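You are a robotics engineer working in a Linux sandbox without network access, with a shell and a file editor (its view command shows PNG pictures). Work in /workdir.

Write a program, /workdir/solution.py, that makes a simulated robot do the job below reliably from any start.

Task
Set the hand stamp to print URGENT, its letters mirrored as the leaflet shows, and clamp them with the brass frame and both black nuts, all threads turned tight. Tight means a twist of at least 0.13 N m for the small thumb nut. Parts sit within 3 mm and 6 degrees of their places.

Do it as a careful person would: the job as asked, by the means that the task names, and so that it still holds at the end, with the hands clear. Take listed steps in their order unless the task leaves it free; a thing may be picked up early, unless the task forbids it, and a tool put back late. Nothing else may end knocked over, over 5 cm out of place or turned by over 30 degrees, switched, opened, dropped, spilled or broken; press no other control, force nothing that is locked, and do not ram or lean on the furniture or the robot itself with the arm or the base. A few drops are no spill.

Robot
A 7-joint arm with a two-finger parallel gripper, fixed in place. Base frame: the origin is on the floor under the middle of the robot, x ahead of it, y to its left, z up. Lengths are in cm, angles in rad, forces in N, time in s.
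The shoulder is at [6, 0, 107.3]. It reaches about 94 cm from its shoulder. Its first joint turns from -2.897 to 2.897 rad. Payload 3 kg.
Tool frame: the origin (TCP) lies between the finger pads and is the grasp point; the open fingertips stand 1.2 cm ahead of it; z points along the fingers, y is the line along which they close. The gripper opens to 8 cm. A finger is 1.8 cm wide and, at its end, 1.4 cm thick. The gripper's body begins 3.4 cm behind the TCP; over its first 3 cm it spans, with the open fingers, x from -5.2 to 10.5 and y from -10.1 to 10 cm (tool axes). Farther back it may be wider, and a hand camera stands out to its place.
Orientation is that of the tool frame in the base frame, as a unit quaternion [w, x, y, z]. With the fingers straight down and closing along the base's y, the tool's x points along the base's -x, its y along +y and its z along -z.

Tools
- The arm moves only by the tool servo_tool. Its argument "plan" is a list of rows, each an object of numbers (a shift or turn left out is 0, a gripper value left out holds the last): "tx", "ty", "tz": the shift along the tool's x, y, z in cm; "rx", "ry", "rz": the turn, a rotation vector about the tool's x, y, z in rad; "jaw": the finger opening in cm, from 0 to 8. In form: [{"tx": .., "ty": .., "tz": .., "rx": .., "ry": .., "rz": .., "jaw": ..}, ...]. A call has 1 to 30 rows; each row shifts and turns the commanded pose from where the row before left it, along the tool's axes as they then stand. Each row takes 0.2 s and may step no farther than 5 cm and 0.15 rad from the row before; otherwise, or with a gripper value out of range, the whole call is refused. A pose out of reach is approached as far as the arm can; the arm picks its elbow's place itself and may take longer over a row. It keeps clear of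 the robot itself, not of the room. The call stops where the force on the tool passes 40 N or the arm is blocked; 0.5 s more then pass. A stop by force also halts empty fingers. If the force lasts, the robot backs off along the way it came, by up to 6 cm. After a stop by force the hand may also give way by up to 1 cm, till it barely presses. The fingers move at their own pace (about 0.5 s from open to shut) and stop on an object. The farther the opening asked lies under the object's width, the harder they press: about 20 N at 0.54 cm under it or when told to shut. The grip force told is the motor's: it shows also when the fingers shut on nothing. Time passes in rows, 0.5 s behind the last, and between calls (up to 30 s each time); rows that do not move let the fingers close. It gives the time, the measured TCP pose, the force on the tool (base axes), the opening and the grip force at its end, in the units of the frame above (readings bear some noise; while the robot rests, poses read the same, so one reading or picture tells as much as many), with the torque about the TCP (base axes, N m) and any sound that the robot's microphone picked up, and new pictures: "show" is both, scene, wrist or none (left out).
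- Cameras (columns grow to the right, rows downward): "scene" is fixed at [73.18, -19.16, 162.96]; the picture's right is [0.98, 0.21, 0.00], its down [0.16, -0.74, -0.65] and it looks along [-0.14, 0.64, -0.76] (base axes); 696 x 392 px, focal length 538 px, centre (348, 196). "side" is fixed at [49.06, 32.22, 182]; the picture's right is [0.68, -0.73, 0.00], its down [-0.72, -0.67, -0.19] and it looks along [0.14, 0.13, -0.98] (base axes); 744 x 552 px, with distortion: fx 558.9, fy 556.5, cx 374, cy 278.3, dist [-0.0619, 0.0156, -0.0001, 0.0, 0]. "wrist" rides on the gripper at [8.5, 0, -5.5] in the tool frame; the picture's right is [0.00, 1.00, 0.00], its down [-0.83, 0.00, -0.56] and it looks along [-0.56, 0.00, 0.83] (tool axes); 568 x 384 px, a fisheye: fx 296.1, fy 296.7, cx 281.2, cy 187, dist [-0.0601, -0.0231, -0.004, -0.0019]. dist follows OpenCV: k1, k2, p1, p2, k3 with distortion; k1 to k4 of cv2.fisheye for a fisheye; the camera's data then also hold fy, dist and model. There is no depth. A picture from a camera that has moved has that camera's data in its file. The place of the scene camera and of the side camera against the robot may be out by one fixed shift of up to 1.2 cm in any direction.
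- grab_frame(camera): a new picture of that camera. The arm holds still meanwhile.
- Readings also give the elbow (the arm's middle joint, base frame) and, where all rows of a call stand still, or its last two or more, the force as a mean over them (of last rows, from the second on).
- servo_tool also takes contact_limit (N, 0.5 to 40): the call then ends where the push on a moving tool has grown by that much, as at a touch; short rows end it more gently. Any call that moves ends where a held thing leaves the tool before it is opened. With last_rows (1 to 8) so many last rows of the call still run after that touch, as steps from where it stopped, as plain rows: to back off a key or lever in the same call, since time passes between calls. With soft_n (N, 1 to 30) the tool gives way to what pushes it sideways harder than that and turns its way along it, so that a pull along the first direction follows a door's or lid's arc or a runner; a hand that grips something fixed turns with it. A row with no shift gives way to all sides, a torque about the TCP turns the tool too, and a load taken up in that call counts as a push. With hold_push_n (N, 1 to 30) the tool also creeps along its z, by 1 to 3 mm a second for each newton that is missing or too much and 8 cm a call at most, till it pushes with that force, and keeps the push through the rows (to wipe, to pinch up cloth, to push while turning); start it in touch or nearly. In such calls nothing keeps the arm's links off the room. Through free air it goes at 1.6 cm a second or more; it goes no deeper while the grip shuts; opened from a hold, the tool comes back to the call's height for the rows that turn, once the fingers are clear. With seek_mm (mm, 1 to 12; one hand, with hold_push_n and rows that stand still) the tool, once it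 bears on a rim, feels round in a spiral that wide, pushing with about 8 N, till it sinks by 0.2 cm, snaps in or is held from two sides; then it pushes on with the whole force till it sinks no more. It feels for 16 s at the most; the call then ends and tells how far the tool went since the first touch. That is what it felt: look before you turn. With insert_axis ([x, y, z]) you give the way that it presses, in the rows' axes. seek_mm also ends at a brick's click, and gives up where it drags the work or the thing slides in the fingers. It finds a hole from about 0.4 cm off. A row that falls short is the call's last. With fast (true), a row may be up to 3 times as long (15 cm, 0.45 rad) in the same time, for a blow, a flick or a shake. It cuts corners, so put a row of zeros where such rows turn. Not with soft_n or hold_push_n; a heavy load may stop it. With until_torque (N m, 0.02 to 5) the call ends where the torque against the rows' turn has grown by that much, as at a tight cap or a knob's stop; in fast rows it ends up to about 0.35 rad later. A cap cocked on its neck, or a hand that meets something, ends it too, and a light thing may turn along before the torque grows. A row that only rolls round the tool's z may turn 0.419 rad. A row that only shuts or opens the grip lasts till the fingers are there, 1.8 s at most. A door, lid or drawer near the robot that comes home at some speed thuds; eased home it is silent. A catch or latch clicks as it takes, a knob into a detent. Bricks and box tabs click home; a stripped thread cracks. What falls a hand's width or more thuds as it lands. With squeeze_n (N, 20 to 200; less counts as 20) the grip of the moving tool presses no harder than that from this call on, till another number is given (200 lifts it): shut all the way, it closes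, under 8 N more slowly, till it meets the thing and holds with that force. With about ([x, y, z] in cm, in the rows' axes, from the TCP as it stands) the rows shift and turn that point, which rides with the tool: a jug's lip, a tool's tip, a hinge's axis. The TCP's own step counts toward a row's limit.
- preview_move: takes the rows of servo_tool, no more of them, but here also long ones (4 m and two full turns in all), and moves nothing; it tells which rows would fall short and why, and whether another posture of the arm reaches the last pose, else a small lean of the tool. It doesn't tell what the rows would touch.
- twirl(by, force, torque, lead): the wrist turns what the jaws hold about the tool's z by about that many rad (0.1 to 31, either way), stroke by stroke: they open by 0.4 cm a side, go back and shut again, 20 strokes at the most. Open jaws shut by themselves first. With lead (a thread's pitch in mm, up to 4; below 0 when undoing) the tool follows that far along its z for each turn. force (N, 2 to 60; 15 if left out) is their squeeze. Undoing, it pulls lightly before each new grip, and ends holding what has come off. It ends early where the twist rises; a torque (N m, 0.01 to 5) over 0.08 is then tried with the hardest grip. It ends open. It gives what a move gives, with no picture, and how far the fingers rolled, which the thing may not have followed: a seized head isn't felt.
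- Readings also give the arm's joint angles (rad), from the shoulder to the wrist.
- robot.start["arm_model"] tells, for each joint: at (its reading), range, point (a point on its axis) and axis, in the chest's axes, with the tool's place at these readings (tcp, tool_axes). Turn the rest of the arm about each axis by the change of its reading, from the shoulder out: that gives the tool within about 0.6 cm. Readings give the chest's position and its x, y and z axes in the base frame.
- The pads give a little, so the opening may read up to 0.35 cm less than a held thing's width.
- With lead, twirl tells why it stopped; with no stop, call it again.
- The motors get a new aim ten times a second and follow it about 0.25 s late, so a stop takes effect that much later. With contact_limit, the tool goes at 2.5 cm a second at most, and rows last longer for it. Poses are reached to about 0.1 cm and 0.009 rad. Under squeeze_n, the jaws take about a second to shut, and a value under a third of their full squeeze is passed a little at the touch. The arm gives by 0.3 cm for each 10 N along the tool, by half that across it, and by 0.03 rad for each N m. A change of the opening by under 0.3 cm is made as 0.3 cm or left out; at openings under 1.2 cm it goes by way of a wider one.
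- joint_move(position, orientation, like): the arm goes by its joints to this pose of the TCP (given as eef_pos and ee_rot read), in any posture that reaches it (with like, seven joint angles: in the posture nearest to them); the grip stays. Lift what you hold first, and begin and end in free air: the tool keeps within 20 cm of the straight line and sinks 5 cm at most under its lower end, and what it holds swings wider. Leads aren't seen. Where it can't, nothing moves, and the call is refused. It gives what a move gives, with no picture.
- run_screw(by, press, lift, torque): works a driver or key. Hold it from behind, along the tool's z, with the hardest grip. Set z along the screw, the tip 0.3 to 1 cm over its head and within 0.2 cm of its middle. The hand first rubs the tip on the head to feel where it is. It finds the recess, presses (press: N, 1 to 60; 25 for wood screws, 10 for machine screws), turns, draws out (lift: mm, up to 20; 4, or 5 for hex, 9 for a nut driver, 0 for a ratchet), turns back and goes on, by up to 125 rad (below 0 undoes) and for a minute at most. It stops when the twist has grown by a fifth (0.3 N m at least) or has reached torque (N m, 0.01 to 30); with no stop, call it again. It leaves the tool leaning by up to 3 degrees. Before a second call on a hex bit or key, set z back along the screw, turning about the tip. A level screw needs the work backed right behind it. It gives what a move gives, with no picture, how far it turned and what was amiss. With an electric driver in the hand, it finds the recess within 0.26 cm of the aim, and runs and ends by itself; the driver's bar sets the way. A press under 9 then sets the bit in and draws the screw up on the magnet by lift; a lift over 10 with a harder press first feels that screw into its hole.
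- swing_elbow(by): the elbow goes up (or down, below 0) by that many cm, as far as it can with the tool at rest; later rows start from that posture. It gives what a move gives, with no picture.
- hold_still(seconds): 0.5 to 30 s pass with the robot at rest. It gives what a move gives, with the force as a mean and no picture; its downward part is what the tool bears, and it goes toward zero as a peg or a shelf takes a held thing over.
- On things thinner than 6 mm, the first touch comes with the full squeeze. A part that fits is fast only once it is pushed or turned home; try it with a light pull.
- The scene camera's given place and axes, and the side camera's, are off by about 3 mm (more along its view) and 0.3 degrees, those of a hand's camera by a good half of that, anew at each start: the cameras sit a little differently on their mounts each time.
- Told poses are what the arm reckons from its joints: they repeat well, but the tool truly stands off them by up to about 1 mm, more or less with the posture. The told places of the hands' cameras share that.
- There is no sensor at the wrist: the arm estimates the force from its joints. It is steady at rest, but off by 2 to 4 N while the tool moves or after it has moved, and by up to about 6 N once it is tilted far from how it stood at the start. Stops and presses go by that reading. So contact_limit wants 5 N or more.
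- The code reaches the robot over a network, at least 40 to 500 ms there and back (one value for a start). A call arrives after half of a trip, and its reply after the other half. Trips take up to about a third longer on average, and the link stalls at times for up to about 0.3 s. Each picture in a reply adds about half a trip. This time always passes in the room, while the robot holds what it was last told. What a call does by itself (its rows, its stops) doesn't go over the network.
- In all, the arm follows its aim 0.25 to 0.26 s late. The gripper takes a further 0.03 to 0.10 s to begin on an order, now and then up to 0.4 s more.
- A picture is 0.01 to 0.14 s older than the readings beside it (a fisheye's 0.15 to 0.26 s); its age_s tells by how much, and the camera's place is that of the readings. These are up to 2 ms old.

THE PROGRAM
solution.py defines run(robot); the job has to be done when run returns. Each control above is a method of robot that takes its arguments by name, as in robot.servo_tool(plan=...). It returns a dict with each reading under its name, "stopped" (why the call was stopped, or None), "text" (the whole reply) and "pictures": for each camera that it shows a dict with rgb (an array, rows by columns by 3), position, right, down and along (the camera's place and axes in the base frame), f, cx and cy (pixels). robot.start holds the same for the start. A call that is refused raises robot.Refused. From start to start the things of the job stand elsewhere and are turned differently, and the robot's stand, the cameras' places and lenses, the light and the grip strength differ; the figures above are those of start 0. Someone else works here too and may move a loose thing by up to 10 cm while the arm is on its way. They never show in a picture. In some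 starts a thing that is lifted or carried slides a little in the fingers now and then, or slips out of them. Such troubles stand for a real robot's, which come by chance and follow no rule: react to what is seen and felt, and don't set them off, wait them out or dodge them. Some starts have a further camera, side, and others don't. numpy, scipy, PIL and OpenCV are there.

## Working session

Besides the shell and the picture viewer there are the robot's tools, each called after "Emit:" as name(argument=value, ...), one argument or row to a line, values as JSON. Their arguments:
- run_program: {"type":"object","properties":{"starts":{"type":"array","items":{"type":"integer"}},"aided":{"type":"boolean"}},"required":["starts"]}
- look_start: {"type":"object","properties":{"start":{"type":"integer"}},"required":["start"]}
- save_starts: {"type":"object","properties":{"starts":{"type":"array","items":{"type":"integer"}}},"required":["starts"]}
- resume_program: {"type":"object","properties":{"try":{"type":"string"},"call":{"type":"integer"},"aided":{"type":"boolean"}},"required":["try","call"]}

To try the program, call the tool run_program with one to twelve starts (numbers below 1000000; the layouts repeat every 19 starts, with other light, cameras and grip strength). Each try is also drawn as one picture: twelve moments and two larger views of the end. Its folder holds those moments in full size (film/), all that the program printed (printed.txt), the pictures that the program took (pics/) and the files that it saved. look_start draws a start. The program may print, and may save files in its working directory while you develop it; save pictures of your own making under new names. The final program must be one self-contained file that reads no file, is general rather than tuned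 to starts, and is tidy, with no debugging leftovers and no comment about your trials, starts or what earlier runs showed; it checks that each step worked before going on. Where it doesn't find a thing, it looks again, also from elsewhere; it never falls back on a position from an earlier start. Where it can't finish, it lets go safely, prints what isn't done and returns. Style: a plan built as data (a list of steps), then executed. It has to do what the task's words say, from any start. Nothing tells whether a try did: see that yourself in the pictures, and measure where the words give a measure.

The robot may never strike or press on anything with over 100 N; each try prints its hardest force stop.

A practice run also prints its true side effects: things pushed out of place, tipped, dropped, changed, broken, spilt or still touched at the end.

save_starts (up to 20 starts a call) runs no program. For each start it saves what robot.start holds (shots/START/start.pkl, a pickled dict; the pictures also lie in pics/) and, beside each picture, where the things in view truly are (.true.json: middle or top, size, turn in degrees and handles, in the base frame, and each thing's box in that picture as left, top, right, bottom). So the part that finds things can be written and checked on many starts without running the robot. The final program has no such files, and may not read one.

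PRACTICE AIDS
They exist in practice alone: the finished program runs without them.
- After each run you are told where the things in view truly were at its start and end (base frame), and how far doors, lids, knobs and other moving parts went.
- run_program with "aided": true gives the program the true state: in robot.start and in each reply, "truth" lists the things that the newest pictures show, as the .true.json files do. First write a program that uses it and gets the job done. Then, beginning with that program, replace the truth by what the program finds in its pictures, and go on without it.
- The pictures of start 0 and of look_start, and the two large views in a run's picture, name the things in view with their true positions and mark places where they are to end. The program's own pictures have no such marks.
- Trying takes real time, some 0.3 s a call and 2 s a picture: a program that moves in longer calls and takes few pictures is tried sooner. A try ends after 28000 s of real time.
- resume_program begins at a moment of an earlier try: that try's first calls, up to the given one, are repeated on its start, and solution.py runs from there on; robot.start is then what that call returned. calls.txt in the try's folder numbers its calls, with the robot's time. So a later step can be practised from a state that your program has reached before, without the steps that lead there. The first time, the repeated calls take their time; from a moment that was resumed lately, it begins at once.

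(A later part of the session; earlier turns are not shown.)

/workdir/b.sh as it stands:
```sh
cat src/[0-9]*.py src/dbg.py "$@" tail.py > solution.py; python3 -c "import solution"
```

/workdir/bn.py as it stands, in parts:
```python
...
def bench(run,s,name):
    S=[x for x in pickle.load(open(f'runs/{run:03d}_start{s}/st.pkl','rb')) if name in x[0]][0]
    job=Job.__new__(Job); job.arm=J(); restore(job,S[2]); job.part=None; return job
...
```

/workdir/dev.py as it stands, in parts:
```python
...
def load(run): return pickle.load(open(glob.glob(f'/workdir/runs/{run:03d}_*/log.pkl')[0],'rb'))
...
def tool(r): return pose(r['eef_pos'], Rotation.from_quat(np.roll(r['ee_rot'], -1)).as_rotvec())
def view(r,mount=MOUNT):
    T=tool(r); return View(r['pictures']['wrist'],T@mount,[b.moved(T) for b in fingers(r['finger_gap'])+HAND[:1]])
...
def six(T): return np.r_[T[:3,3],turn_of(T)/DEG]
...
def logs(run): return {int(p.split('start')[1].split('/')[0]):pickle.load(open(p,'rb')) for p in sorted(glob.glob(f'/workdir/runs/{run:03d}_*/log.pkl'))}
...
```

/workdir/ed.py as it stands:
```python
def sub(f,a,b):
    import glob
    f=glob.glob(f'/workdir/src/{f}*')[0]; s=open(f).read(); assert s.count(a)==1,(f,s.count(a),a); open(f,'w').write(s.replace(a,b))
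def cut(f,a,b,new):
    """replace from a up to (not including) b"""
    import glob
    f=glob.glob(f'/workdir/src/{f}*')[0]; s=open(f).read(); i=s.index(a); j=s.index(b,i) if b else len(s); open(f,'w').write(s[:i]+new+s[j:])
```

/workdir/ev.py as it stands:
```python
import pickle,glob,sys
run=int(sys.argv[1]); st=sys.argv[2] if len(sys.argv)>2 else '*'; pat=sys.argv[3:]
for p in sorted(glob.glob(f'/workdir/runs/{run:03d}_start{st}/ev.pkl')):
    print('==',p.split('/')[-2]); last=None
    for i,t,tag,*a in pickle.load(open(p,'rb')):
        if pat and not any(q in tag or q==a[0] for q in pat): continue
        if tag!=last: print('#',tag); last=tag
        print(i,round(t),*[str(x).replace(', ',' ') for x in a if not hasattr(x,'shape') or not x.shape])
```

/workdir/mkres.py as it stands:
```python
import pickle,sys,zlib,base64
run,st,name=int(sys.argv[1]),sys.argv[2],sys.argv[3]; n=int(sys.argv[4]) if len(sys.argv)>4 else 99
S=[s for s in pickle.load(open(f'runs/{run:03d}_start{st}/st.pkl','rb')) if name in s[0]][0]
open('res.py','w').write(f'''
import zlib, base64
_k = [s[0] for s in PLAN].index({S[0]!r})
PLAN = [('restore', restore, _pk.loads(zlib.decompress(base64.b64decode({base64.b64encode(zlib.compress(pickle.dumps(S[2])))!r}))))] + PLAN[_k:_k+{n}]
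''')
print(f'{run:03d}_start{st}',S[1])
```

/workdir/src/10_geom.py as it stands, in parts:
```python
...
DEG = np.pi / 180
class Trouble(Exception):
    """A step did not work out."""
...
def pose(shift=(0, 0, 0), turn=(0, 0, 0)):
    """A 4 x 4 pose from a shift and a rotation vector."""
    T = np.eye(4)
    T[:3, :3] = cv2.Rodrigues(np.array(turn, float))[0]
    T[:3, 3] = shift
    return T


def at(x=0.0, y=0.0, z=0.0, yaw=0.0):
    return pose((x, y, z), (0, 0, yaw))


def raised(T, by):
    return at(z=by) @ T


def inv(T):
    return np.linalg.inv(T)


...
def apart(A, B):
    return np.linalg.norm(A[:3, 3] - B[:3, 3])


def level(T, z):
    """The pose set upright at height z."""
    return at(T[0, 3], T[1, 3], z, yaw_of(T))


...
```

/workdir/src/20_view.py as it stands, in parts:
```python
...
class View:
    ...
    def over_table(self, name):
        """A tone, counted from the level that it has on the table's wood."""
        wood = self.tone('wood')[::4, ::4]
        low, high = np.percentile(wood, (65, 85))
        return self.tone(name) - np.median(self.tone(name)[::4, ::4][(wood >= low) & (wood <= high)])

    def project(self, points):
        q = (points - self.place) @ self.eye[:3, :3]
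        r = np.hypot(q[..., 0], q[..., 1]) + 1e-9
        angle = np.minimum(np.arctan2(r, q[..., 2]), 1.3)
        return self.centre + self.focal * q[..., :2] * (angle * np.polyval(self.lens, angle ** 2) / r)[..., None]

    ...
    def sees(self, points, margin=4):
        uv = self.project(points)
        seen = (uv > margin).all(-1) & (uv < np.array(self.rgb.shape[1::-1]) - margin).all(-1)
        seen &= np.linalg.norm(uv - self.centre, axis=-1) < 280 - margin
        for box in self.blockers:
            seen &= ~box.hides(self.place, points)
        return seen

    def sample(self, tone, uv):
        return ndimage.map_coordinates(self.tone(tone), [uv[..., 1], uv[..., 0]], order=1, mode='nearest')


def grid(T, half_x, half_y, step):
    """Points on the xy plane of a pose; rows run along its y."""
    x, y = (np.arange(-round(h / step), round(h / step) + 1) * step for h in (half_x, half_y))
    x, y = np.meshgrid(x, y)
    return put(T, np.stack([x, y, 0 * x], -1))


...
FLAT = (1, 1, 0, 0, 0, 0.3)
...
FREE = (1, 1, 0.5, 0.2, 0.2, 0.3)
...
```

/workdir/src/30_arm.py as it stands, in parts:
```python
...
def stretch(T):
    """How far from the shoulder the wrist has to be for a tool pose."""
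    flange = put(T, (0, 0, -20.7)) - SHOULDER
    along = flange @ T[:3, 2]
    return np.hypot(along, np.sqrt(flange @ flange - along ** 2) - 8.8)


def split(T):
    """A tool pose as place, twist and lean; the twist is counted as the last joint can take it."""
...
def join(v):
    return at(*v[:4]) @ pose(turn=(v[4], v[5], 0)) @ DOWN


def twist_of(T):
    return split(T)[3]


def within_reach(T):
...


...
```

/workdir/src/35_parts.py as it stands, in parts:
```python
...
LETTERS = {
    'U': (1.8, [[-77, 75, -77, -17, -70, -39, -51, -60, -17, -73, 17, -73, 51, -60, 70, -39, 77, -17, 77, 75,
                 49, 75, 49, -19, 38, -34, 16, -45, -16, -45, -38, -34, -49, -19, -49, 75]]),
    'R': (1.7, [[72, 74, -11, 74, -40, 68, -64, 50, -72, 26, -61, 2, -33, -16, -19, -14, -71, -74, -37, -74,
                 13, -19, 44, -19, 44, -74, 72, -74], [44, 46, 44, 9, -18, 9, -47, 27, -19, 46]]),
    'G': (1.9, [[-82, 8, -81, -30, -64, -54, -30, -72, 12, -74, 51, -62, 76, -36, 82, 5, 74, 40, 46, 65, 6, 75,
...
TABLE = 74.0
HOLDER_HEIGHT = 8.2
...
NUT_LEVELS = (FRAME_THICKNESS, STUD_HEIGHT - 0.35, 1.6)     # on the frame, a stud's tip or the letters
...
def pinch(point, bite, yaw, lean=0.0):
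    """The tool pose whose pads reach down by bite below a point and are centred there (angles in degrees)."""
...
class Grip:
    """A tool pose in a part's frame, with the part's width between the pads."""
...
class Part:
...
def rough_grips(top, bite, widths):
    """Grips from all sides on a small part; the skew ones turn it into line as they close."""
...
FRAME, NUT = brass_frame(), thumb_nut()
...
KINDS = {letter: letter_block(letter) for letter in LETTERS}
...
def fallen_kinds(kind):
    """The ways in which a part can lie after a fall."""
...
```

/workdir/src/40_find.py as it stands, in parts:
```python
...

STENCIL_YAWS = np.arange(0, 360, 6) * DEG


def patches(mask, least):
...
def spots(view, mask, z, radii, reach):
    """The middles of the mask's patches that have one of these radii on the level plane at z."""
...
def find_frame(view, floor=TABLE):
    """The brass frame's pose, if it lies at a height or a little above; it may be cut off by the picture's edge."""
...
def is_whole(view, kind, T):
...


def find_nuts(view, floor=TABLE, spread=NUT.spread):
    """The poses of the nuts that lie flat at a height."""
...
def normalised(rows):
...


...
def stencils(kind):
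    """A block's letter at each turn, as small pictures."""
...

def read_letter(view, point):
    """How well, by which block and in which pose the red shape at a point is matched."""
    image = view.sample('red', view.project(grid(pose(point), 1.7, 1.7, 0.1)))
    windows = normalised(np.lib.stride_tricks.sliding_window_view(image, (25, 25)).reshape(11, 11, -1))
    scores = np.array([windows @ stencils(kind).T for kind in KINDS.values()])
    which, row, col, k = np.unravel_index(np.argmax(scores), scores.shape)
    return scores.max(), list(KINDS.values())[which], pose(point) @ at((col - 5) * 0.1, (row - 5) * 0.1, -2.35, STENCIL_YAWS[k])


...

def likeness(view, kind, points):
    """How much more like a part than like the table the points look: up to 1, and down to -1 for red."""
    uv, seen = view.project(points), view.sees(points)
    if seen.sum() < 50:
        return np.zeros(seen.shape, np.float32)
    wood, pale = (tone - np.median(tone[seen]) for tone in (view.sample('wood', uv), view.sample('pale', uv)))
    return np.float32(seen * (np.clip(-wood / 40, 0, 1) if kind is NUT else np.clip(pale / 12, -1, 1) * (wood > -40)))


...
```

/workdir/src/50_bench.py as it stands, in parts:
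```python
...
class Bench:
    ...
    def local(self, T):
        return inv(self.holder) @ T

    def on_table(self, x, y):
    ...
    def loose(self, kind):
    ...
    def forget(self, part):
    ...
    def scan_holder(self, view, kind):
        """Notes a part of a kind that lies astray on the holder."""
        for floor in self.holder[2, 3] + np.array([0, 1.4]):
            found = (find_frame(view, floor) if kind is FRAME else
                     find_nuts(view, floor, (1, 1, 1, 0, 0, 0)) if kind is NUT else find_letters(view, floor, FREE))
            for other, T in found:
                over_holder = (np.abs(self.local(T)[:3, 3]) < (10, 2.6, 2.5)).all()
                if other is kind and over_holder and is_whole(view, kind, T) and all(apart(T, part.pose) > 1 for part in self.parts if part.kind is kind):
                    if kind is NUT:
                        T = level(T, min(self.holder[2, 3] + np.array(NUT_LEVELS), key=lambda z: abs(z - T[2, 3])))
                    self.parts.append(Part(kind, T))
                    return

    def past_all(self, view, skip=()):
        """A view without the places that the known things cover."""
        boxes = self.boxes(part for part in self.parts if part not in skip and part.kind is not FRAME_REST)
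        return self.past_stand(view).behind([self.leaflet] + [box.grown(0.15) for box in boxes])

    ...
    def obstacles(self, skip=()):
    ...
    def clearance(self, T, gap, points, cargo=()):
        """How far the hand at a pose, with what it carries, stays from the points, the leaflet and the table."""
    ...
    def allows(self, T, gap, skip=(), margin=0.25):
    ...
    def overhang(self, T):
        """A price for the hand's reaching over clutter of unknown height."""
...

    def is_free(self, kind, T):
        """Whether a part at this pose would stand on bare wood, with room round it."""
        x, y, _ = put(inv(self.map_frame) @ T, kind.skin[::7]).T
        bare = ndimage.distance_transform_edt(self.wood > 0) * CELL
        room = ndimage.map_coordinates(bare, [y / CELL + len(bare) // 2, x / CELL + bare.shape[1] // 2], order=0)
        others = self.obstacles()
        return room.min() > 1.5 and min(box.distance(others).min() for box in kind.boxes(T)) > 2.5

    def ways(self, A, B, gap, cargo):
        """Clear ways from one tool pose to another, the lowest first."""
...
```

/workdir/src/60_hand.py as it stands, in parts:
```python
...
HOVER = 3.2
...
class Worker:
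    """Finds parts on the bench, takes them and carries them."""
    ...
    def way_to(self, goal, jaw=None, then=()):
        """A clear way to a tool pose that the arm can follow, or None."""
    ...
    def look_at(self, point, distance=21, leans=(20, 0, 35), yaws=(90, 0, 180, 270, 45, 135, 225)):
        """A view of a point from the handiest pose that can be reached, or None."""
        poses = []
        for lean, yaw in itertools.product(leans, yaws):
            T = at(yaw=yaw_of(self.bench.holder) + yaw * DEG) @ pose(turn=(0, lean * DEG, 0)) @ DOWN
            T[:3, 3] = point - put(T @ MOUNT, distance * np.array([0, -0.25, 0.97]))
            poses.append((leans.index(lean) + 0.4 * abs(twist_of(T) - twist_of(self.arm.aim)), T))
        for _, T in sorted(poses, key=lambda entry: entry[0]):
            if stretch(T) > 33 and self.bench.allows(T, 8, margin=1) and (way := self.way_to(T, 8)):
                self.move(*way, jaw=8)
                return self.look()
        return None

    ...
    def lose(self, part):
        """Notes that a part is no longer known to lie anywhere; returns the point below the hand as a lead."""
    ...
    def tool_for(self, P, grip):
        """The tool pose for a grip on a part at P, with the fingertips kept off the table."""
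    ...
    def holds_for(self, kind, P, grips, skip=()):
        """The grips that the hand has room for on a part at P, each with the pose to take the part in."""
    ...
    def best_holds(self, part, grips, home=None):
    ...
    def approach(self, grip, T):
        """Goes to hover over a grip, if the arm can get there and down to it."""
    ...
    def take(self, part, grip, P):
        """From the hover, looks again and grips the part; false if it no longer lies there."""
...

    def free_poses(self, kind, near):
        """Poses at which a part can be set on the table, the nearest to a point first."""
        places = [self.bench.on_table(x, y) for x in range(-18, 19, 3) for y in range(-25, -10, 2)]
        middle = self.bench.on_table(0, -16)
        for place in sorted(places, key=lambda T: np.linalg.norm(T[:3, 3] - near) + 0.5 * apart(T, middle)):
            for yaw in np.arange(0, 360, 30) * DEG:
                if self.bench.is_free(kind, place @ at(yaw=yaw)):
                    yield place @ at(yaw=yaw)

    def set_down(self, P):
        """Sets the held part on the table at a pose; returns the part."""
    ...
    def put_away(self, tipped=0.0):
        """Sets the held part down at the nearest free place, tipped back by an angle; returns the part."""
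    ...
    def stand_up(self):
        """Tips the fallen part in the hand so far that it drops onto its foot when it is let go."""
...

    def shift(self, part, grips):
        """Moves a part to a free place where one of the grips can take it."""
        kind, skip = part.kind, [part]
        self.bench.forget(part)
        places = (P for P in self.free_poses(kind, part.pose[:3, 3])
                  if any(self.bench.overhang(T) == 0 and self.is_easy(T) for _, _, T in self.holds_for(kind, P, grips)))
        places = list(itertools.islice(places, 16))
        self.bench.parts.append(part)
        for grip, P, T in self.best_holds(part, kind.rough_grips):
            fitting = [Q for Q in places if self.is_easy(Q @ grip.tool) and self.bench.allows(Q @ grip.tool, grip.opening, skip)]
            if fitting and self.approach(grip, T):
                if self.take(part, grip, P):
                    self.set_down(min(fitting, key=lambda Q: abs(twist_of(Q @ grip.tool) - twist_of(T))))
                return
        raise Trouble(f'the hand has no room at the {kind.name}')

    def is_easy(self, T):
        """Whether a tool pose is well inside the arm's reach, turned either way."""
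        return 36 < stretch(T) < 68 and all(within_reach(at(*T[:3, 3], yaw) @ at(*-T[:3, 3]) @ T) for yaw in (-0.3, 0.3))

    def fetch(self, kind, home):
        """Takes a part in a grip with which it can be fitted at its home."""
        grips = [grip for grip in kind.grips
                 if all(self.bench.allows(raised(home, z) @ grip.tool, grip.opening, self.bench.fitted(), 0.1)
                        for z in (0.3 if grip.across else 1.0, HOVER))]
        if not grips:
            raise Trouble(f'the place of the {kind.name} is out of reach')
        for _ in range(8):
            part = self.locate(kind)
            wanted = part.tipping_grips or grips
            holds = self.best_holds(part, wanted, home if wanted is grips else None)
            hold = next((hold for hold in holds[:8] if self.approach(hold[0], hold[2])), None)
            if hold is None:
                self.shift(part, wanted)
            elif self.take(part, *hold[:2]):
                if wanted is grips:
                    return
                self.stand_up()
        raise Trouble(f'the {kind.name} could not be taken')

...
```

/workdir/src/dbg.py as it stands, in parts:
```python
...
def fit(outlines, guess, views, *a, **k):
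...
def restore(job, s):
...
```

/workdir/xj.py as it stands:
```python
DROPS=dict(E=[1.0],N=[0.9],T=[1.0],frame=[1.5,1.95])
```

View /workdir/v/a.png

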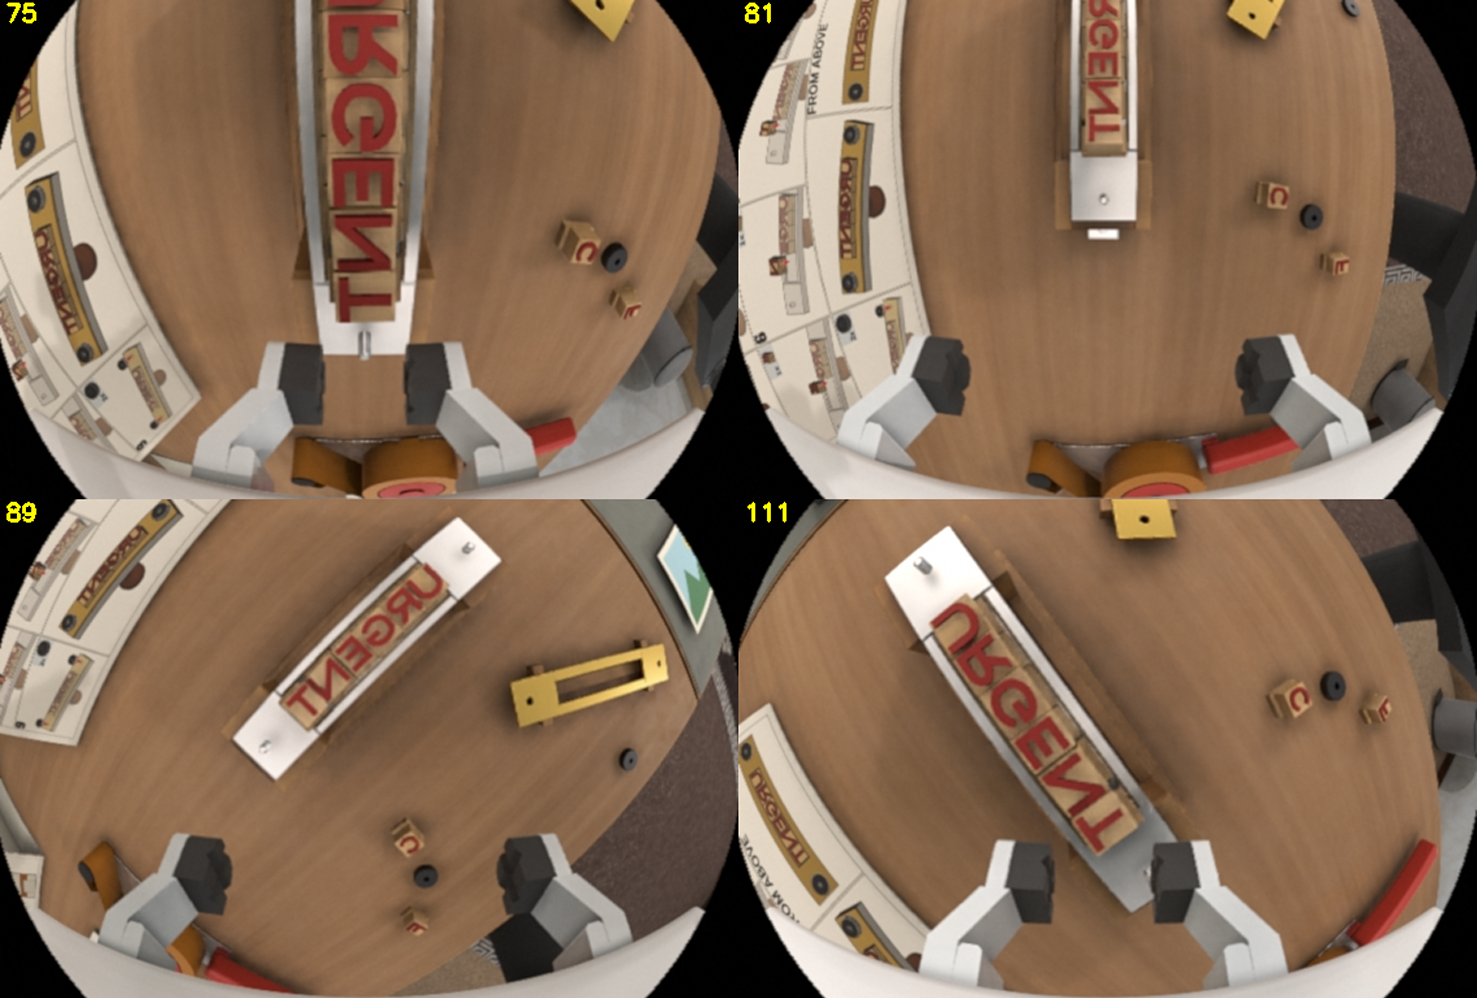

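```bash
cd /workdir && cat > /tmp/e1.py <<'EOF'
from ed import *
cut('40', "def read_letter(view, point):", "def likeness(", '''def read_letter(view, point, kinds):
    """How well, by which block and in which pose the red shape at a point is matched."""
    image = view.sample('red', view.project(grid(pose(point), 1.7, 1.7, 0.1)))
    windows = normalised(np.lib.stride_tricks.sliding_window_view(image, (25, 25)).reshape(11, 11, -1))
    scores = np.array([windows @ stencils(kind).T for kind in kinds])
    which, row, col, k = np.unravel_index(np.argmax(scores), scores.shape)
    return scores.max(), kinds[which], pose(point) @ at((col - 5) * 0.1, (row - 5) * 0.1, -GLYPH_HEIGHT, STENCIL_YAWS[k])


def find_letters(view):
    """The kinds and poses of the blocks that stand upright on the table."""
    for point in spots(view, view.over_table('red') > 22, TABLE + GLYPH_HEIGHT, (0.6, 1.5), 28):
        score, kind, T = read_letter(view, point, list(KINDS.values()))
        if score > 0.8:
            T, share = fit(kind.outlines, T, [view], FLAT, (4, 3, 2, 2))
            if share > kind.least_share:
                yield kind, T


def find_leaning(view, kind, floor):
    """The poses, the best first, in which a block may stand or lean on a stretch of floor."""
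    points = grid(raised(floor, GLYPH_HEIGHT), 9, 1, 1).reshape(-1, 3)
    readings = sorted((read_letter(view, point, [kind]) for point in points[view.sees(points)]), key=lambda r: -r[0])
    for score, _, T in readings[:3]:
        T, share = fit(kind.outlines, T, [view], FREE, (5, 4, 3, 2, 2))
        if score > 0.7 and share > 0.75:
            yield kind, T


''')
sub('40', "STENCIL_YAWS = np.arange(0, 360, 6) * DEG\n", "STENCIL_YAWS = np.arange(0, 360, 6) * DEG\nGLYPH_HEIGHT = 2.35\n")
cut('50', "        for floor in self.holder[2, 3] + np.array([0, 1.4]):", "    def past_all(", '''        for floor in (self.holder, raised(self.holder, 1.4)):
            found = (find_frame(view, floor[2, 3]) if kind is FRAME else
                     find_nuts(view, floor[2, 3], (1, 1, 1, 0, 0, 0)) if kind is NUT else
                     find_leaning(view, kind, floor))
            for _, T in found:
                over_holder = (np.abs(self.local(T)[:3, 3]) < (10, 2.6, 2.5)).all()
                known = any(apart(T, part.pose) < 1 for part in self.parts if kind is not FRAME)
                if over_holder and not known and is_whole(view, kind, T):
                    if kind is NUT:
                        T = level(T, min(self.holder[2, 3] + np.array(NUT_LEVELS), key=lambda z: abs(z - T[2, 3])))
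                    self.parts.append(Part(kind, T))
                    return

''')
sub('60', """            if stretch(T) > 33 and self.bench.allows(T, 8, margin=1) and (way := self.way_to(T, 8)):""",
"""            roomy = self.bench.allows(T, 8, margin=1) and self.bench.clearance(T, 8, self.bench.clutter) > 0.5
            if stretch(T) > 33 and roomy and (way := self.way_to(T, 8)):""")
EOF
python3 /tmp/e1.py; cat > /tmp/g.py <<'EOF'
from dev import *
L=logs(52)[60]; st=pickle.load(open('runs/049_start60/st.pkl','rb'))[-1][2]; H=st['holder']
for i in (15,79,81,89,97,101,109,111,113,127):
    r=L[i][1]
    if not r.get('pictures'): continue
    v=view(r,st['mount'])
    for k in 'TEN' if i>20 else 'ETN':
        out=[]
        for fl in (H,raised(H,1.4)):
            points = grid(raised(fl, GLYPH_HEIGHT), 9, 1, 1).reshape(-1, 3); kind=KINDS[k]
            rd = sorted((read_letter(v, point, [kind]) for point in points[v.sees(points)]), key=lambda r: -r[0])
            for sc,_,T in rd[:1]:
                T,sh=fit(kind.outlines, T, [v], FREE, (5, 4, 3, 2, 2))
                out+=[round(float(sc),2),round(float(sh),2),six(inv(H)@T).round(1).tolist()]
        print(i,k,*out)
EOF
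python3 /tmp/g.py
```

```text
15 E 0.86 1.0 [-1.7, -0.2, -0.3, -1.0, 0.7, -0.7] 0.78 0.78 [-1.7, -0.1, 0.7, 2.0, 0.1, -0.8]
15 T 0.59 0.74 [-1.9, 0.0, 0.0, 1.4, 3.7, -91.0] 0.58 0.72 [-1.9, 0.1, 1.4, 3.9, 3.1, -90.8]
15 N 0.65 0.44 [3.0, -0.2, 0.1, -17.3, 4.2, 177.3] 0.6 0.42 [2.5, -0.3, 1.3, -7.7, 10.7, 177.2]
79 T 0.62 0.96 [-4.4, 0.1, -0.2, 5.2, 1.4, -0.3] 0.61 0.87 [-4.4, 0.0, 1.3, 5.8, -1.2, -0.3]
79 E 0.57 0.38 [-2.6, -0.2, 0.3, -7.5, -5.9, 90.0] 0.58 0.43 [-4.2, 0.3, 1.6, 2.0, -11.5, 87.8]
79 N 0.8 1.0 [-2.9, -0.0, -0.6, 1.1, 3.7, 0.6] 0.67 0.8 [-3.5, -0.3, 0.8, -4.7, 13.7, -1.2]
81 T 0.61 0.96 [-4.4, 0.0, -0.2, 4.2, 1.6, 0.4] 0.6 0.87 [-4.5, 0.0, 1.3, 5.9, 0.4, 0.6]
81 E 0.57 0.4 [-2.6, -0.2, 0.3, -7.1, -6.1, 90.0] 0.58 0.41 [-4.2, 0.0, 1.7, -3.5, -6.5, 88.1]
81 N 0.8 1.0 [-2.9, -0.1, -0.6, 0.3, 4.3, 0.6] 0.66 0.94 [-3.5, -0.3, 0.8, -5.6, 15.1, -1.4]
89 T 0.63 1.0 [-4.6, -0.0, -0.2, 0.6, 6.4, 0.0] 0.62 0.87 [-4.4, -0.2, 1.2, -1.4, 9.0, 0.2]
89 E 0.64 0.42 [2.8, 0.0, -0.2, -6.9, 1.3, -94.8] 0.65 0.42 [2.5, -0.1, 1.1, 2.2, 6.1, 91.6]
89 N 0.86 1.0 [-2.8, 0.0, -0.4, 2.5, 1.8, 0.2] 0.72 0.89 [-2.2, 0.1, 0.7, 5.1, -9.9, -1.2]
97 T 0.64 1.0 [-5.0, -0.2, -0.2, -0.5, 16.6, 1.7] 0.57 0.87 [-4.6, 0.3, 1.0, -4.2, 16.9, 2.2]
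97 E 0.64 0.43 [2.9, 0.3, -0.1, -1.9, -0.2, 90.7] 0.62 0.41 [2.7, 1.3, 1.3, -2.0, -12.2, 95.3]
97 N 0.75 0.98 [-2.7, 0.1, -0.7, 3.6, -1.1, 1.4] 0.44 0.23 [0.7, 0.7, 1.3, -3.6, 10.7, -4.5]
101 T 0.69 0.69 [-5.0, 0.4, -0.1, -3.3, -2.1, -122.6] 0.6 0.57 [-5.9, -0.9, 1.3, -5.0, 3.0, -138.4]
101 E 0.53 0.67 [-4.8, 0.7, 0.1, -2.1, 2.7, -38.5] 0.5 0.47 [-5.7, -0.8, 1.5, -5.6, 1.9, -144.9]
101 N 0.68 0.65 [-3.5, -0.7, 0.1, -1.3, -7.3, 1.6] 0.49 0.75 [-5.5, -0.6, 1.1, -5.7, 7.1, -52.4]
109 T 0.77 0.65 [-4.3, 0.0, -0.2, -2.2, -11.1, -125.2] 0.74 0.6 [-3.8, -1.6, 1.1, -2.1, -15.2, -127.0]
109 E 0.7 0.53 [2.8, -1.2, 0.1, -7.1, -7.6, -96.1] 0.5 0.32 [-4.5, -1.4, 1.6, -23.6, 1.5, -143.6]
109 N 0.79 1.0 [-2.7, -0.5, -0.5, 1.0, -3.3, -179.2] 0.47 0.33 [-4.6, -1.5, 1.7, 0.6, 9.9, -58.8]
111 T 0.63 0.96 [-4.8, -0.0, -0.3, 2.4, 9.3, -1.2] 0.56 0.62 [-3.9, -0.1, 1.2, 7.8, -0.8, -2.6]
111 E 0.63 0.44 [2.8, -0.1, -0.1, 1.6, 0.9, 90.4] 0.59 0.34 [1.8, -0.2, 1.4, -11.8, 19.0, -87.1]
111 N 0.81 1.0 [-2.6, -0.1, -0.5, 1.8, 1.0, -179.6] 0.57 0.95 [-2.0, 0.1, 0.4, 9.2, -12.7, -2.7]
113 T 0.6 0.96 [-4.4, -0.1, -0.2, -0.1, 1.0, -0.0] 0.59 0.79 [-4.4, -0.1, 1.3, -0.2, 1.7, -0.2]
113 E 0.59 0.49 [1.8, -0.1, -0.1, 12.0, 14.4, 96.1] 0.57 0.51 [-3.9, -0.2, 1.5, -10.8, -0.9, 90.3]
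113 N 0.82 1.0 [-2.8, -0.1, -0.6, -3.0, 0.4, -179.3] 0.65 0.91 [-3.4, -0.2, 0.8, -5.1, 14.3, -1.3]
127 T 0.61 1.0 [-4.5, -0.0, -0.2, 2.1, 3.4, -0.3] 0.6 0.85 [-4.3, 0.0, 1.2, 4.3, 6.6, -0.3]
127 E 0.66 0.63 [2.7, -0.0, -0.4, 6.3, 9.7, 90.6] 0.66 0.47 [2.4, -0.2, 1.1, 4.3, 10.9, 91.4]
127 N 0.86 1.0 [-2.8, -0.2, -0.6, -2.5, 1.3, 0.5] 0.7 0.82 [-2.1, 0.1, 0.8, 3.9, -10.4, -1.8]
```

```bash
cd /workdir && cat > /tmp/e1.py <<'EOF'
from ed import *
cut('40', "    for score, _, T in readings[:3]:", "def likeness(", '''    fits = [fit(kind.outlines, T, [view], FREE, (5, 4, 3, 2, 2)) for score, _, T in readings[:6] if score > 0.5]
    return [(kind, T) for T, share in sorted(fits, key=lambda f: -f[1]) if share > 0.85]


''')
sub('60', """                if wanted is grips:
                    return
                self.stand_up()
""", """                if wanted is not grips:
                    self.stand_up()
                elif kind.name in LETTERS and part.pose[2, 3] > TABLE + HOLDER_HEIGHT / 2:
                    self.lose(self.put_away())      # it may have leaned there; the table sets it straight
                else:
                    return
""")
EOF
python3 /tmp/e1.py; echo "DROPS=dict(E=[1.0],N=[1.0,0.97],T=[1.0,0.96,0.99])" > xj.py; python3 mkres.py 49 60 "letter E" 3 && sh b.sh res.py xi.py xj.py
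```

```text
049_start60 88
```

Emit:
resume_program(
  try="049_start60",
  call=88,
  aided=true,
)

```text
start 60: the program ran to its end; ended at 717 s after 299 calls; force stops 0; side effects: none; picture: runs/053_start60/film.png
truly, at the start (base frame, cm): letter u block middle [41.9, 26.9, 75.2], turned -97.0 degrees; letter r block middle [48.6, 46.9, 75.2], turned -99.0 degrees; letter g block middle [80.9, 29.7, 75.2], turned 158.0 degrees; letter e block middle [54.9, 33.2, 75.2], turned 152.0 degrees; letter n block middle [51.1, 52.4, 75.2], turned 58.0 degrees; letter t block middle [31.9, 36.2, 75.2], turned 139.0 degrees; brass frame middle [64.2, 19.1, 75.6], turned -74.0 degrees; small thumb nut middle [45.9, 34.1, 74.5], turned 104.0 degrees; small thumb nut middle [56.6, 13.8, 74.5], turned 113.0 degrees; letter f block middle [40.9, 34.8, 75.2], turned -39.0 degrees; letter c block middle [50.3, 36.0, 75.2], turned -49.0 degrees; stamp holder middle [65.8, 39.6, 79.5], turned -45.0 degrees; red tape gun middle [33.6, 59.6, 76.9], turned 55.0 degrees
truly, at the end (base frame, cm): letter u block middle [69.0, 36.4, 82.6], turned -45.0 degrees; letter r block middle [67.7, 37.7, 82.6], turned -45.0 degrees; letter g block middle [66.4, 38.9, 82.6], turned -45.0 degrees; letter e block middle [65.2, 40.2, 82.6], turned -45.0 degrees; letter n block middle [63.9, 41.4, 82.6], turned 135.0 degrees; letter t block middle [58.1, 39.0, 75.1], turned -44.0 degrees; brass frame middle [64.2, 19.1, 75.6], turned -74.0 degrees; small thumb nut middle [45.9, 34.1, 74.5], turned 104.0 degrees; small thumb nut middle [56.6, 13.8, 74.5], turned 113.0 degrees; letter c block middle [50.3, 36.0, 75.2], turned -49.0 degrees; stamp holder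 middle [65.8, 39.5, 79.5], turned -45.0 degrees; letter f block middle [40.9, 34.8, 75.2], turned -39.0 degrees; frame rest middle [64.2, 19.1, 74.7], turned -74.0 degrees; red tape gun middle [33.6, 59.6, 76.9], turned 55.0 degrees; stamp leaflet middle [80.0, 62.7, 87.3], turned -42.0 degrees; sender label middle [88.7, 16.9, 80.5], turned 45.0 degrees
truly, parts that move: white carton right wall turns from 90 (shut) to 0 (open) degrees: 2 at the start, 2 to 2 on the way, 2 at the end; white carton right top flap turns from 90 (shut) to 0 (open) degrees: -0 at the start, -0 to -0 on the way, -0 at the end; white carton right bottom flap turns from 90 (shut) to 0 (open) degrees: -0 at the start, -0 to -0 on the way, -0 at the end
set the letter E: dropped on purpose
set the letter N: dropped on purpose
set the letter N: dropped on purpose
set the letter T: dropped on purpose
set the letter T: dropped on purpose
set the letter T: dropped on purpose
set the letter T: the hand has no room at the T on its back
set the letter T: the hand has no room at the T on its back
set the letter T: the hand has no room at the T on its back
set the letter T: the hand has no room at the T on its back
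set the letter T: the hand has no room at the T on its back
set the letter T: the hand has no room at the T on its back
Not done: set the letter T
t 716.7 calls 243 cpu 45
```

```bash
cd /workdir && python3 ev.py 53 60 | grep -v "fit_held\|refit_holder\| match \|find_leaning" | cut -c1-200
```

```text
== 053_start60
# set the letter E
1 174 take E grip x-0.0 yaw-90 lean-0 skew0 [-3.12 -12.28 -8.2 -0.0 -0.0 -162.26]
2 175 take [-0.0 -0.02 0.0 0.0 0.0 -0.8] 0.99
8 193 DROP 1.0 [-1.41 0.03 2.43 0.27 0.1 0.02]
9 194 TRUTH [('letter e block' [-1.4 0.0 0.4] -45.0 0)]
9 194 TROUBLE dropped on purpose
13 201 search E [-1.4 0.0 0.0]
17 218 take E grip x-0.2 yaw0 lean-0 skew0 [-1.4 0.06 -0.5 0.54 -1.8 0.1]
18 219 take [-0.18 -0.04 0.0 0.0 0.0 -0.15] 0.78
22 226 set_down [0.0 -15.0 -8.2 0.0 0.0 -0.0]
26 235 release [-0.01 -14.95 -7.93 0.28 -0.05 -0.04] [-0.9 -0.6 6.4]
28 240 search E [-0.2 -15.0 -8.2]
31 252 take E grip x-0.2 yaw-180 lean-0 skew0 [0.14 -14.97 -8.2 0.0 0.0 0.71]
32 253 take [0.04 0.02 0.0 0.0 0.0 -0.57] 0.86
45 278 release [-1.11 0.02 -0.76 0.09 0.06 0.38] [1.0 -0.8 0.7]
48 282 find_placed [-0.04 0.03 -0.04 0.03 -0.7 0.03] 1.0
48 282 find_placed [-0.16 0.04 -0.2 -0.37 -0.18 0.39] 0.12
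# set the letter N
50 292 take N grip x0.0 yaw90 lean-0 skew0 [-19.45 -1.39 -8.2 0.0 0.0 -77.32]
51 293 take [-0.03 0.01 0.0 0.0 0.0 0.26] 0.99
56 306 DROP 1.0 [-3.18 0.02 2.39 -0.04 0.03 -0.24]
57 308 TRUTH [('letter n block' [-3.2 -0.0 0.4] 135.0 0)]
57 308 TROUBLE dropped on purpose
61 317 search N [-3.2 -0.0 0.0]
64 325 take N grip x-0.0 yaw-180 lean-0 skew0 [-3.11 -0.01 -0.48 -0.5 -4.06 0.32]
65 326 take [0.26 -0.03 0.0 -0.0 -0.0 -0.24] 0.9
69 333 set_down [-3.0 -11.0 -8.2 0.0 0.0 -60.0]
73 344 stop stopped in row 7: the force on the tool changed by as much as was aske [55.99 34.06 76.79] [0.5 0.1 0.8] -0.03
73 344 release [-2.94 -10.94 -7.79 0.17 0.11 -59.98] [0.5 0.1 0.8]
75 347 search N [-3.0 -10.9 -8.2]
78 356 take N grip x-0.0 yaw-180 lean-0 skew0 [-3.11 -10.53 -8.2 0.0 0.0 -59.77]
79 357 take [0.02 -0.04 0.0 0.0 0.0 -0.09] 0.95
84 370 DROP 0.97 [-3.19 -2.44 2.39 0.04 -0.02 -0.29]
85 372 TRUTH [('letter n block' [-7.0 -20.2 -7.2] -122.0 90)]
85 372 TROUBLE dropped on purpose
89 379 search N [-3.2 -2.5 0.0]
93 388 shift N on its side
94 394 take N on its side grip x0.0 yaw0 lean-0 skew0 [-6.92 -20.25 -8.2 0.0 0.0 117.14]
99 402 set_down [-3.0 -19.0 -8.2 0.0 0.0 90.0]
103 410 release [-3.07 -19.02 -8.16 -0.13 0.39 89.74] [1.3 -0.2 0.5]
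106 417 take N on its side grip x0.9 yaw0 lean45 skew0 [-3.0 -19.0 -8.2 0.0 0.0 90.0]
111 425 set_down [-3.0 -17.0 -7.07 54.34 -54.34 77.6]
115 435 release [-2.95 -16.97 -7.02 54.44 -54.42 77.63] [0.5 1.8 1.4]
117 438 search N [-3.0 -18.8 -8.2]
120 446 take N grip x-0.0 yaw-180 lean-0 skew0 [-3.0 -18.38 -8.2 0.0 0.0 -88.44]
121 447 take [-0.03 -0.02 0.0 0.0 0.0 0.23] 1.0
134 474 release [-2.86 -0.0 -0.79 0.15 0.22 -0.18] [-0.2 0.6 1.1]
137 479 find_placed [-0.04 0.01 -0.1 -0.12 -0.47 -0.1] 0.86
137 479 find_placed [-0.19 -0.12 0.18 0.15 -0.41 -0.49] 0.11
# set the letter T
138 486 take T grip x-0.1 yaw-180 lean-0 skew0 [-21.39 -26.43 -8.2 -0.0 -0.0 -177.15]
139 487 take [0.04 -0.01 0.0 0.0 0.0 0.48] 0.88
145 505 DROP 1.0 [-5.06 0.05 2.31 -0.1 -0.05 -0.11]
146 506 TRUTH [('letter t block' [-4.8 -0.3 1.2] -49.0 24)]
146 506 TROUBLE dropped on purpose
150 513 search T [-5.3 0.1 0.0]
153 521 take T grip x-0.1 yaw-180 lean-0 skew0 [-4.26 -0.06 -0.12 0.41 -0.05 -1.76]
154 522 take [-0.09 -0.02 0.0 0.0 0.0 -2.82] 0.9
158 530 set_down [-0.0 -11.0 -8.2 0.0 0.0 -60.0]
162 540 release [0.01 -10.99 -8.11 -0.07 0.09 -60.24] [0.7 0.1 2.9]
164 544 search T [-0.1 -11.0 -8.2]
166 547 shift T
167 552 take T grip x-0.0 yaw-180 lean-0 skew[0.0 0.0 -15.0] [-0.36 -10.38 -8.2 0.0 0.0 -59.92]
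168 553 take [0.01 -0.02 0.0 0.0 0.0 0.05] 1.0
171 559 set_down [-0.0 -11.0 -8.2 0.0 0.0 -60.0]
175 567 release [0.04 -11.02 -8.17 0.03 -0.12 -59.89] [0.8 -0.3 1.1]
178 573 take T grip x-0.1 yaw-180 lean-0 skew0 [-0.0 -11.0 -8.2 0.0 0.0 -60.0]
179 574 take [-0.6 0.02 0.0 0.0 0.0 0.27] 1.0
184 587 DROP 0.96 [-5.0 -2.45 2.33 -0.03 0.15 0.2]
185 588 TRUTH [('letter t block' [-5.0 -13.8 -7.1] -45.0 102)]
185 588 TROUBLE dropped on purpose
189 596 search T [-5.1 -2.5 0.0]
193 606 shift T on its back
194 610 take T on its back grip x-0.0 yaw90 lean-0 skew0 [-4.97 -13.75 -8.2 0.0 0.0 87.12]
199 618 set_down [-3.0 -17.0 -8.2 0.0 0.0 60.0]
203 626 release [-2.95 -16.97 -8.13 -0.12 0.02 59.91] [1.0 -0.2 0.1]
206 634 take T on its back grip x0.6 yaw180 lean-25 skew0 [-3.0 -17.0 -8.2 0.0 0.0 60.0]
211 642 set_down [-0.0 -17.0 -6.96 36.47 -63.17 52.08]
215 652 release [0.03 -17.04 -6.94 36.41 -63.46 52.2] [0.8 1.0 0.1]
217 656 search T [-0.9 -18.7 -8.2]
220 665 take T grip x-0.1 yaw-180 lean-0 skew0 [-0.92 -18.71 -8.2 0.0 0.0 -28.81]
221 666 take [0.03 -0.01 0.0 0.0 0.0 0.06] 1.0
226 678 DROP 0.99 [-4.95 -2.53 2.46 0.1 -0.32 -0.08]
227 680 TRUTH [('letter t block' [-5.0 -5.9 -7.1] -44.0 102)]
227 680 TROUBLE dropped on purpose
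231 687 search T [-5.1 -2.5 0.0]
235 697 shift T on its back
235 697 TROUBLE the hand has no room at the T on its back
236 700 shift T on its back
236 700 TROUBLE the hand has no room at the T on its back
237 704 shift T on its back
237 704 TROUBLE the hand has no room at the T on its back
238 707 shift T on its back
238 707 TROUBLE the hand has no room at the T on its back
239 710 shift T on its back
239 710 TROUBLE the hand has no room at the T on its back
240 713 shift T on its back
240 713 TROUBLE the hand has no room at the T on its back
```

```bash
cd /workdir && python3 ev.py 53 60 match | tail -3; cat > /tmp/g.py <<'EOF'
from dev import *
exec(open('src/dbg.py').read().split("def restore")[1].split("def dump")[0].join(["def restore",""]))
class J: pass
job=J(); job.arm=J()
s=[x for x in pickle.load(open('runs/053_start60/st.pkl','rb')) if 'letter T' in x[0]][0][2]
restore(job,s); b=job.bench
for p in b.loose(KINDS['T']): b.forget(p)
kind=fallen_kinds(KINDS['T'])[1]
print(kind.name,[ (g.width) for g in kind.rough_grips[:1]])
for y in (-4.5,-5.2,-5.9,-6.6):
  for yaw in (90,-90,0,45):
    P=b.on_table(-5,y)@at(yaw=yaw*DEG)
    w=Worker.__new__(Worker); w.bench=b
    H=list(w.holds_for(kind,P,kind.rough_grips))
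    best=max((b.clearance(w.tool_for(P,g),g.opening,b.obstacles()),i) for i,g in enumerate(kind.rough_grips))
    print(y,yaw,len(H),round(best[0],2),split(kind.rough_grips[best[1]].tool).round(2))
P=b.on_table(-5,-5.9)@at(yaw=-90*DEG)
for gy in (0,180):
  for lean in (-30,-20,20,30,35,40,45,50,55,60):
    g=Grip(pinch((0,0,2.1),1.4,gy,lean),1.6); T=w.tool_for(P,g)
    print(gy,lean,round(b.clearance(T,g.opening,b.obstacles()),2),within_reach(raised(T,HOVER)),round(stretch(T),1))
EOF
python3 /tmp/g.py
```

```text
233 691 match 0.46 T on its face [54.02 13.42 74.0 0.0 0.0 144.0]
233 691 match 0.56 T on its side [36.44 56.19 74.0 0.0 0.0 108.0]
235 697 match 0.93 T on its back [58.1 39.1 74.0 0.0 0.0 48.0]
T on its back [np.float64(1.6000000000000003)]
-4.5 90 3 0.33 [-0.190  0.000  2.200  3.140 -0.000  0.700]
-4.5 -90 3 0.33 [ 0.190 -0.000  2.200  0.000 -0.000  0.700]
-4.5 0 3 0.33 [-0.000 -0.190  2.200 -1.570 -0.000  0.700]
-4.5 45 0 0.22 [-0.190  0.000  2.200  3.140 -0.000  0.700]
-5.2 90 6 0.73 [-0.190  0.000  2.200  3.140 -0.000  0.700]
-5.2 -90 6 0.73 [ 0.190 -0.000  2.200  0.000 -0.000  0.700]
-5.2 0 3 0.73 [-0.000 -0.190  2.200 -1.570 -0.000  0.700]
-5.2 45 3 0.74 [-0.190  0.000  2.200  3.140 -0.000  0.700]
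-5.9 90 4 0.8 [-0.190  0.000  2.200  3.140 -0.000  0.700]
-5.9 -90 4 0.8 [ 0.190 -0.000  2.200  0.000 -0.000  0.700]
-5.9 0 4 0.8 [-0.000 -0.190  2.200 -1.570 -0.000  0.700]
-5.9 45 4 0.72 [-0.000 -0.190  2.200 -1.570 -0.000  0.700]
-6.6 90 3 0.94 [-0.190  0.000  2.200  3.140 -0.000  0.700]
-6.6 -90 3 0.94 [ 0.190 -0.000  2.200  0.000 -0.000  0.700]
-6.6 0 3 0.94 [-0.000 -0.190  2.200 -1.570 -0.000  0.700]
-6.6 45 3 0.97 [-0.000 -0.190  2.200 -1.570 -0.000  0.700]
0 -30 -2.45 True 68.4
0 -20 -1.77 True 64.5
0 20 -0.71 True 51.8
0 30 0.07 True 50.1
0 35 0.66 True 49.7
0 40 0.63 True 49.4
0 45 0.63 True 49.5
0 50 0.31 True 49.7
0 55 -0.28 True 50.1
0 60 -0.86 True 50.5
180 -30 -0.03 True 50.1
180 -20 -0.16 True 51.8
180 20 -1.77 True 64.5
180 30 -2.45 True 68.4
180 35 -2.59 True 70.4
180 40 -2.6 False 72.3
180 45 -2.58 False 74.2
180 50 -2.59 False 76.1
180 55 -2.55 False 77.9
180 60 -2.58 False 79.7
```

```bash
cd /workdir && cat > /tmp/g.py <<'EOF'
from dev import *
exec(open('src/dbg.py').read().split("def restore")[1].split("def dump")[0].join(["def restore",""]))
class J: pass
job=J(); job.arm=J()
s=[x for x in pickle.load(open('runs/053_start60/st.pkl','rb')) if 'letter T' in x[0]][0][2]
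restore(job,s); b=job.bench
for p in b.loose(KINDS['T']): b.forget(p)
kind=fallen_kinds(KINDS['T'])[1]
L=logs(53)[60]
w=Worker.__new__(Worker); w.bench=b; w.arm=J(); w.arm.aim=tool(L[236][1]); w.spoilt=[]
part=Part(kind,at(58.1,39.1,74,48*DEG)); grips=kind.grips
places = (P for P in w.free_poses(kind, part.pose[:3, 3]) if any(b.overhang(T) == 0 and w.is_easy(T) for _, _, T in w.holds_for(kind, P, grips)))
places = list(itertools.islice(places, 16)); print([six(b.local(P)).round().tolist() for P in places])
b.parts.append(part)
for grip,P,T in w.best_holds(part,kind.rough_grips):
    print(split(grip.tool).round(2),grip.skew.round(2),[ (w.is_easy(Q@grip.tool), b.allows(Q@grip.tool,grip.opening,[part])) for Q in places], len(list(b.ways(w.arm.aim,raised(T,HOVER),8,[]))), round(b.clearance(raised(T,HOVER),8,b.obstacles()),2))
EOF
python3 /tmp/g.py | sed 's/np.True_/1/g;s/np.False_/0/g;s/True/1/g;s/False/0/g'
```

```text
[[-3.0, -11.0, -8.0, -0.0, -0.0, -120.0], [-3.0, -11.0, -8.0, -0.0, -0.0, -90.0], [-3.0, -11.0, -8.0, 0.0, 0.0, -60.0], [-3.0, -13.0, -8.0, -0.0, -0.0, -150.0], [-3.0, -13.0, -8.0, -0.0, -0.0, -120.0], [-3.0, -13.0, -8.0, -0.0, -0.0, -90.0], [-3.0, -13.0, -8.0, 0.0, 0.0, -60.0], [-3.0, -13.0, -8.0, 0.0, 0.0, -30.0], [-0.0, -11.0, -8.0, -0.0, -0.0, -120.0], [-0.0, -11.0, -8.0, -0.0, -0.0, -90.0], [-0.0, -11.0, -8.0, 0.0, 0.0, -60.0], [-0.0, -13.0, -8.0, -0.0, -0.0, -150.0], [-0.0, -13.0, -8.0, -0.0, -0.0, -120.0], [-0.0, -13.0, -8.0, -0.0, -0.0, -90.0], [-0.0, -13.0, -8.0, 0.0, 0.0, -60.0], [-0.0, -13.0, -8.0, 0.0, 0.0, -30.0]]
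[-0.190  0.000  2.200  3.140 -0.000  0.700] [ 0.000  0.000  0.000] [(1, 0), (1, 0), (1, 0), (1, 0), (1, 0), (1, 0), (1, 0), (1, 0), (1, 0), (0, 0), (1, 0), (1, 0), (1, 0), (1, 0), (1, 0), (1, 0)] 24 1.36
[-0.190  0.000  2.200  3.140 -0.000  0.700] [ 0.160 -0.000  0.000] [(1, 0), (1, 0), (1, 0), (1, 0), (1, 0), (1, 0), (1, 0), (1, 0), (1, 0), (0, 0), (1, 0), (1, 0), (1, 0), (1, 0), (1, 0), (1, 0)] 24 1.35
[-0.190  0.000  2.200  3.140 -0.000  0.700] [-0.160  0.000  0.000] [(1, 0), (1, 0), (1, 0), (1, 0), (1, 0), (1, 0), (1, 0), (1, 0), (1, 0), (0, 0), (1, 0), (1, 0), (1, 0), (1, 0), (1, 0), (1, 0)] 24 1.36
```

```bash
cd /workdir && cat > /tmp/e1.py <<'EOF'
from ed import *
cut('60', "    def shift(self, part, grips):", "    def is_easy(", '''    def shift(self, part, grips):
        """Moves a part to a free place where one of the grips can take it."""
        kind, bench, skip = part.kind, self.bench, [part]
        good = (Q for Q in self.free_poses(kind, part.pose[:3, 3], skip)
                if any(not bench.overhang(T) and self.is_easy(T) for *_, T in self.holds_for(kind, Q, grips, skip)))
        holds = self.best_holds(part, kind.rough_grips)
        for count in (16, 100):
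            places = list(itertools.islice(good, count))
            for grip, P, T in holds:
                tools = [Q @ grip.tool for Q in places]
                tools = [S for S in tools if self.is_easy(S) and bench.allows(S, grip.opening, skip)]
                if tools and self.approach(grip, T):
                    if self.take(part, grip, P):
                        self.set_down(min(tools, key=lambda S: abs(twist_of(S) - twist_of(T))) @ inv(grip.tool))
                    return
        raise Trouble(f'the hand has no room at the {kind.name}')

''')
sub('60', "def free_poses(self, kind, near):", "def free_poses(self, kind, near, skip=()):")
sub('60', "if self.bench.is_free(kind, place @ at(yaw=yaw)):", "if self.bench.is_free(kind, place @ at(yaw=yaw), skip):")
sub('50', "def is_free(self, kind, T):", "def is_free(self, kind, T, skip):")
sub('50', "        others = self.obstacles()\n", "        others = self.obstacles(skip)\n")
EOF
python3 /tmp/e1.py; echo "DROPS=dict(T=[0.99,0.96,0.93,0.98])" > xj.py; python3 mkres.py 53 60 "letter T" 1 && sh b.sh res.py xi.py xj.py; python3 - <<'EOF'
import pickle
print(open('/workdir/runs/053_start60/calls.txt').read().splitlines()[:3])
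EOF
python3 mkres.py 49 60 "letter T" 1 && sh b.sh res.py xi.py xj.py
```

```text
053_start60 168
['1 2.5 s servo_tool', '2 3.6 s servo_tool', '3 4.7 s preview_move']
049_start60 127
```

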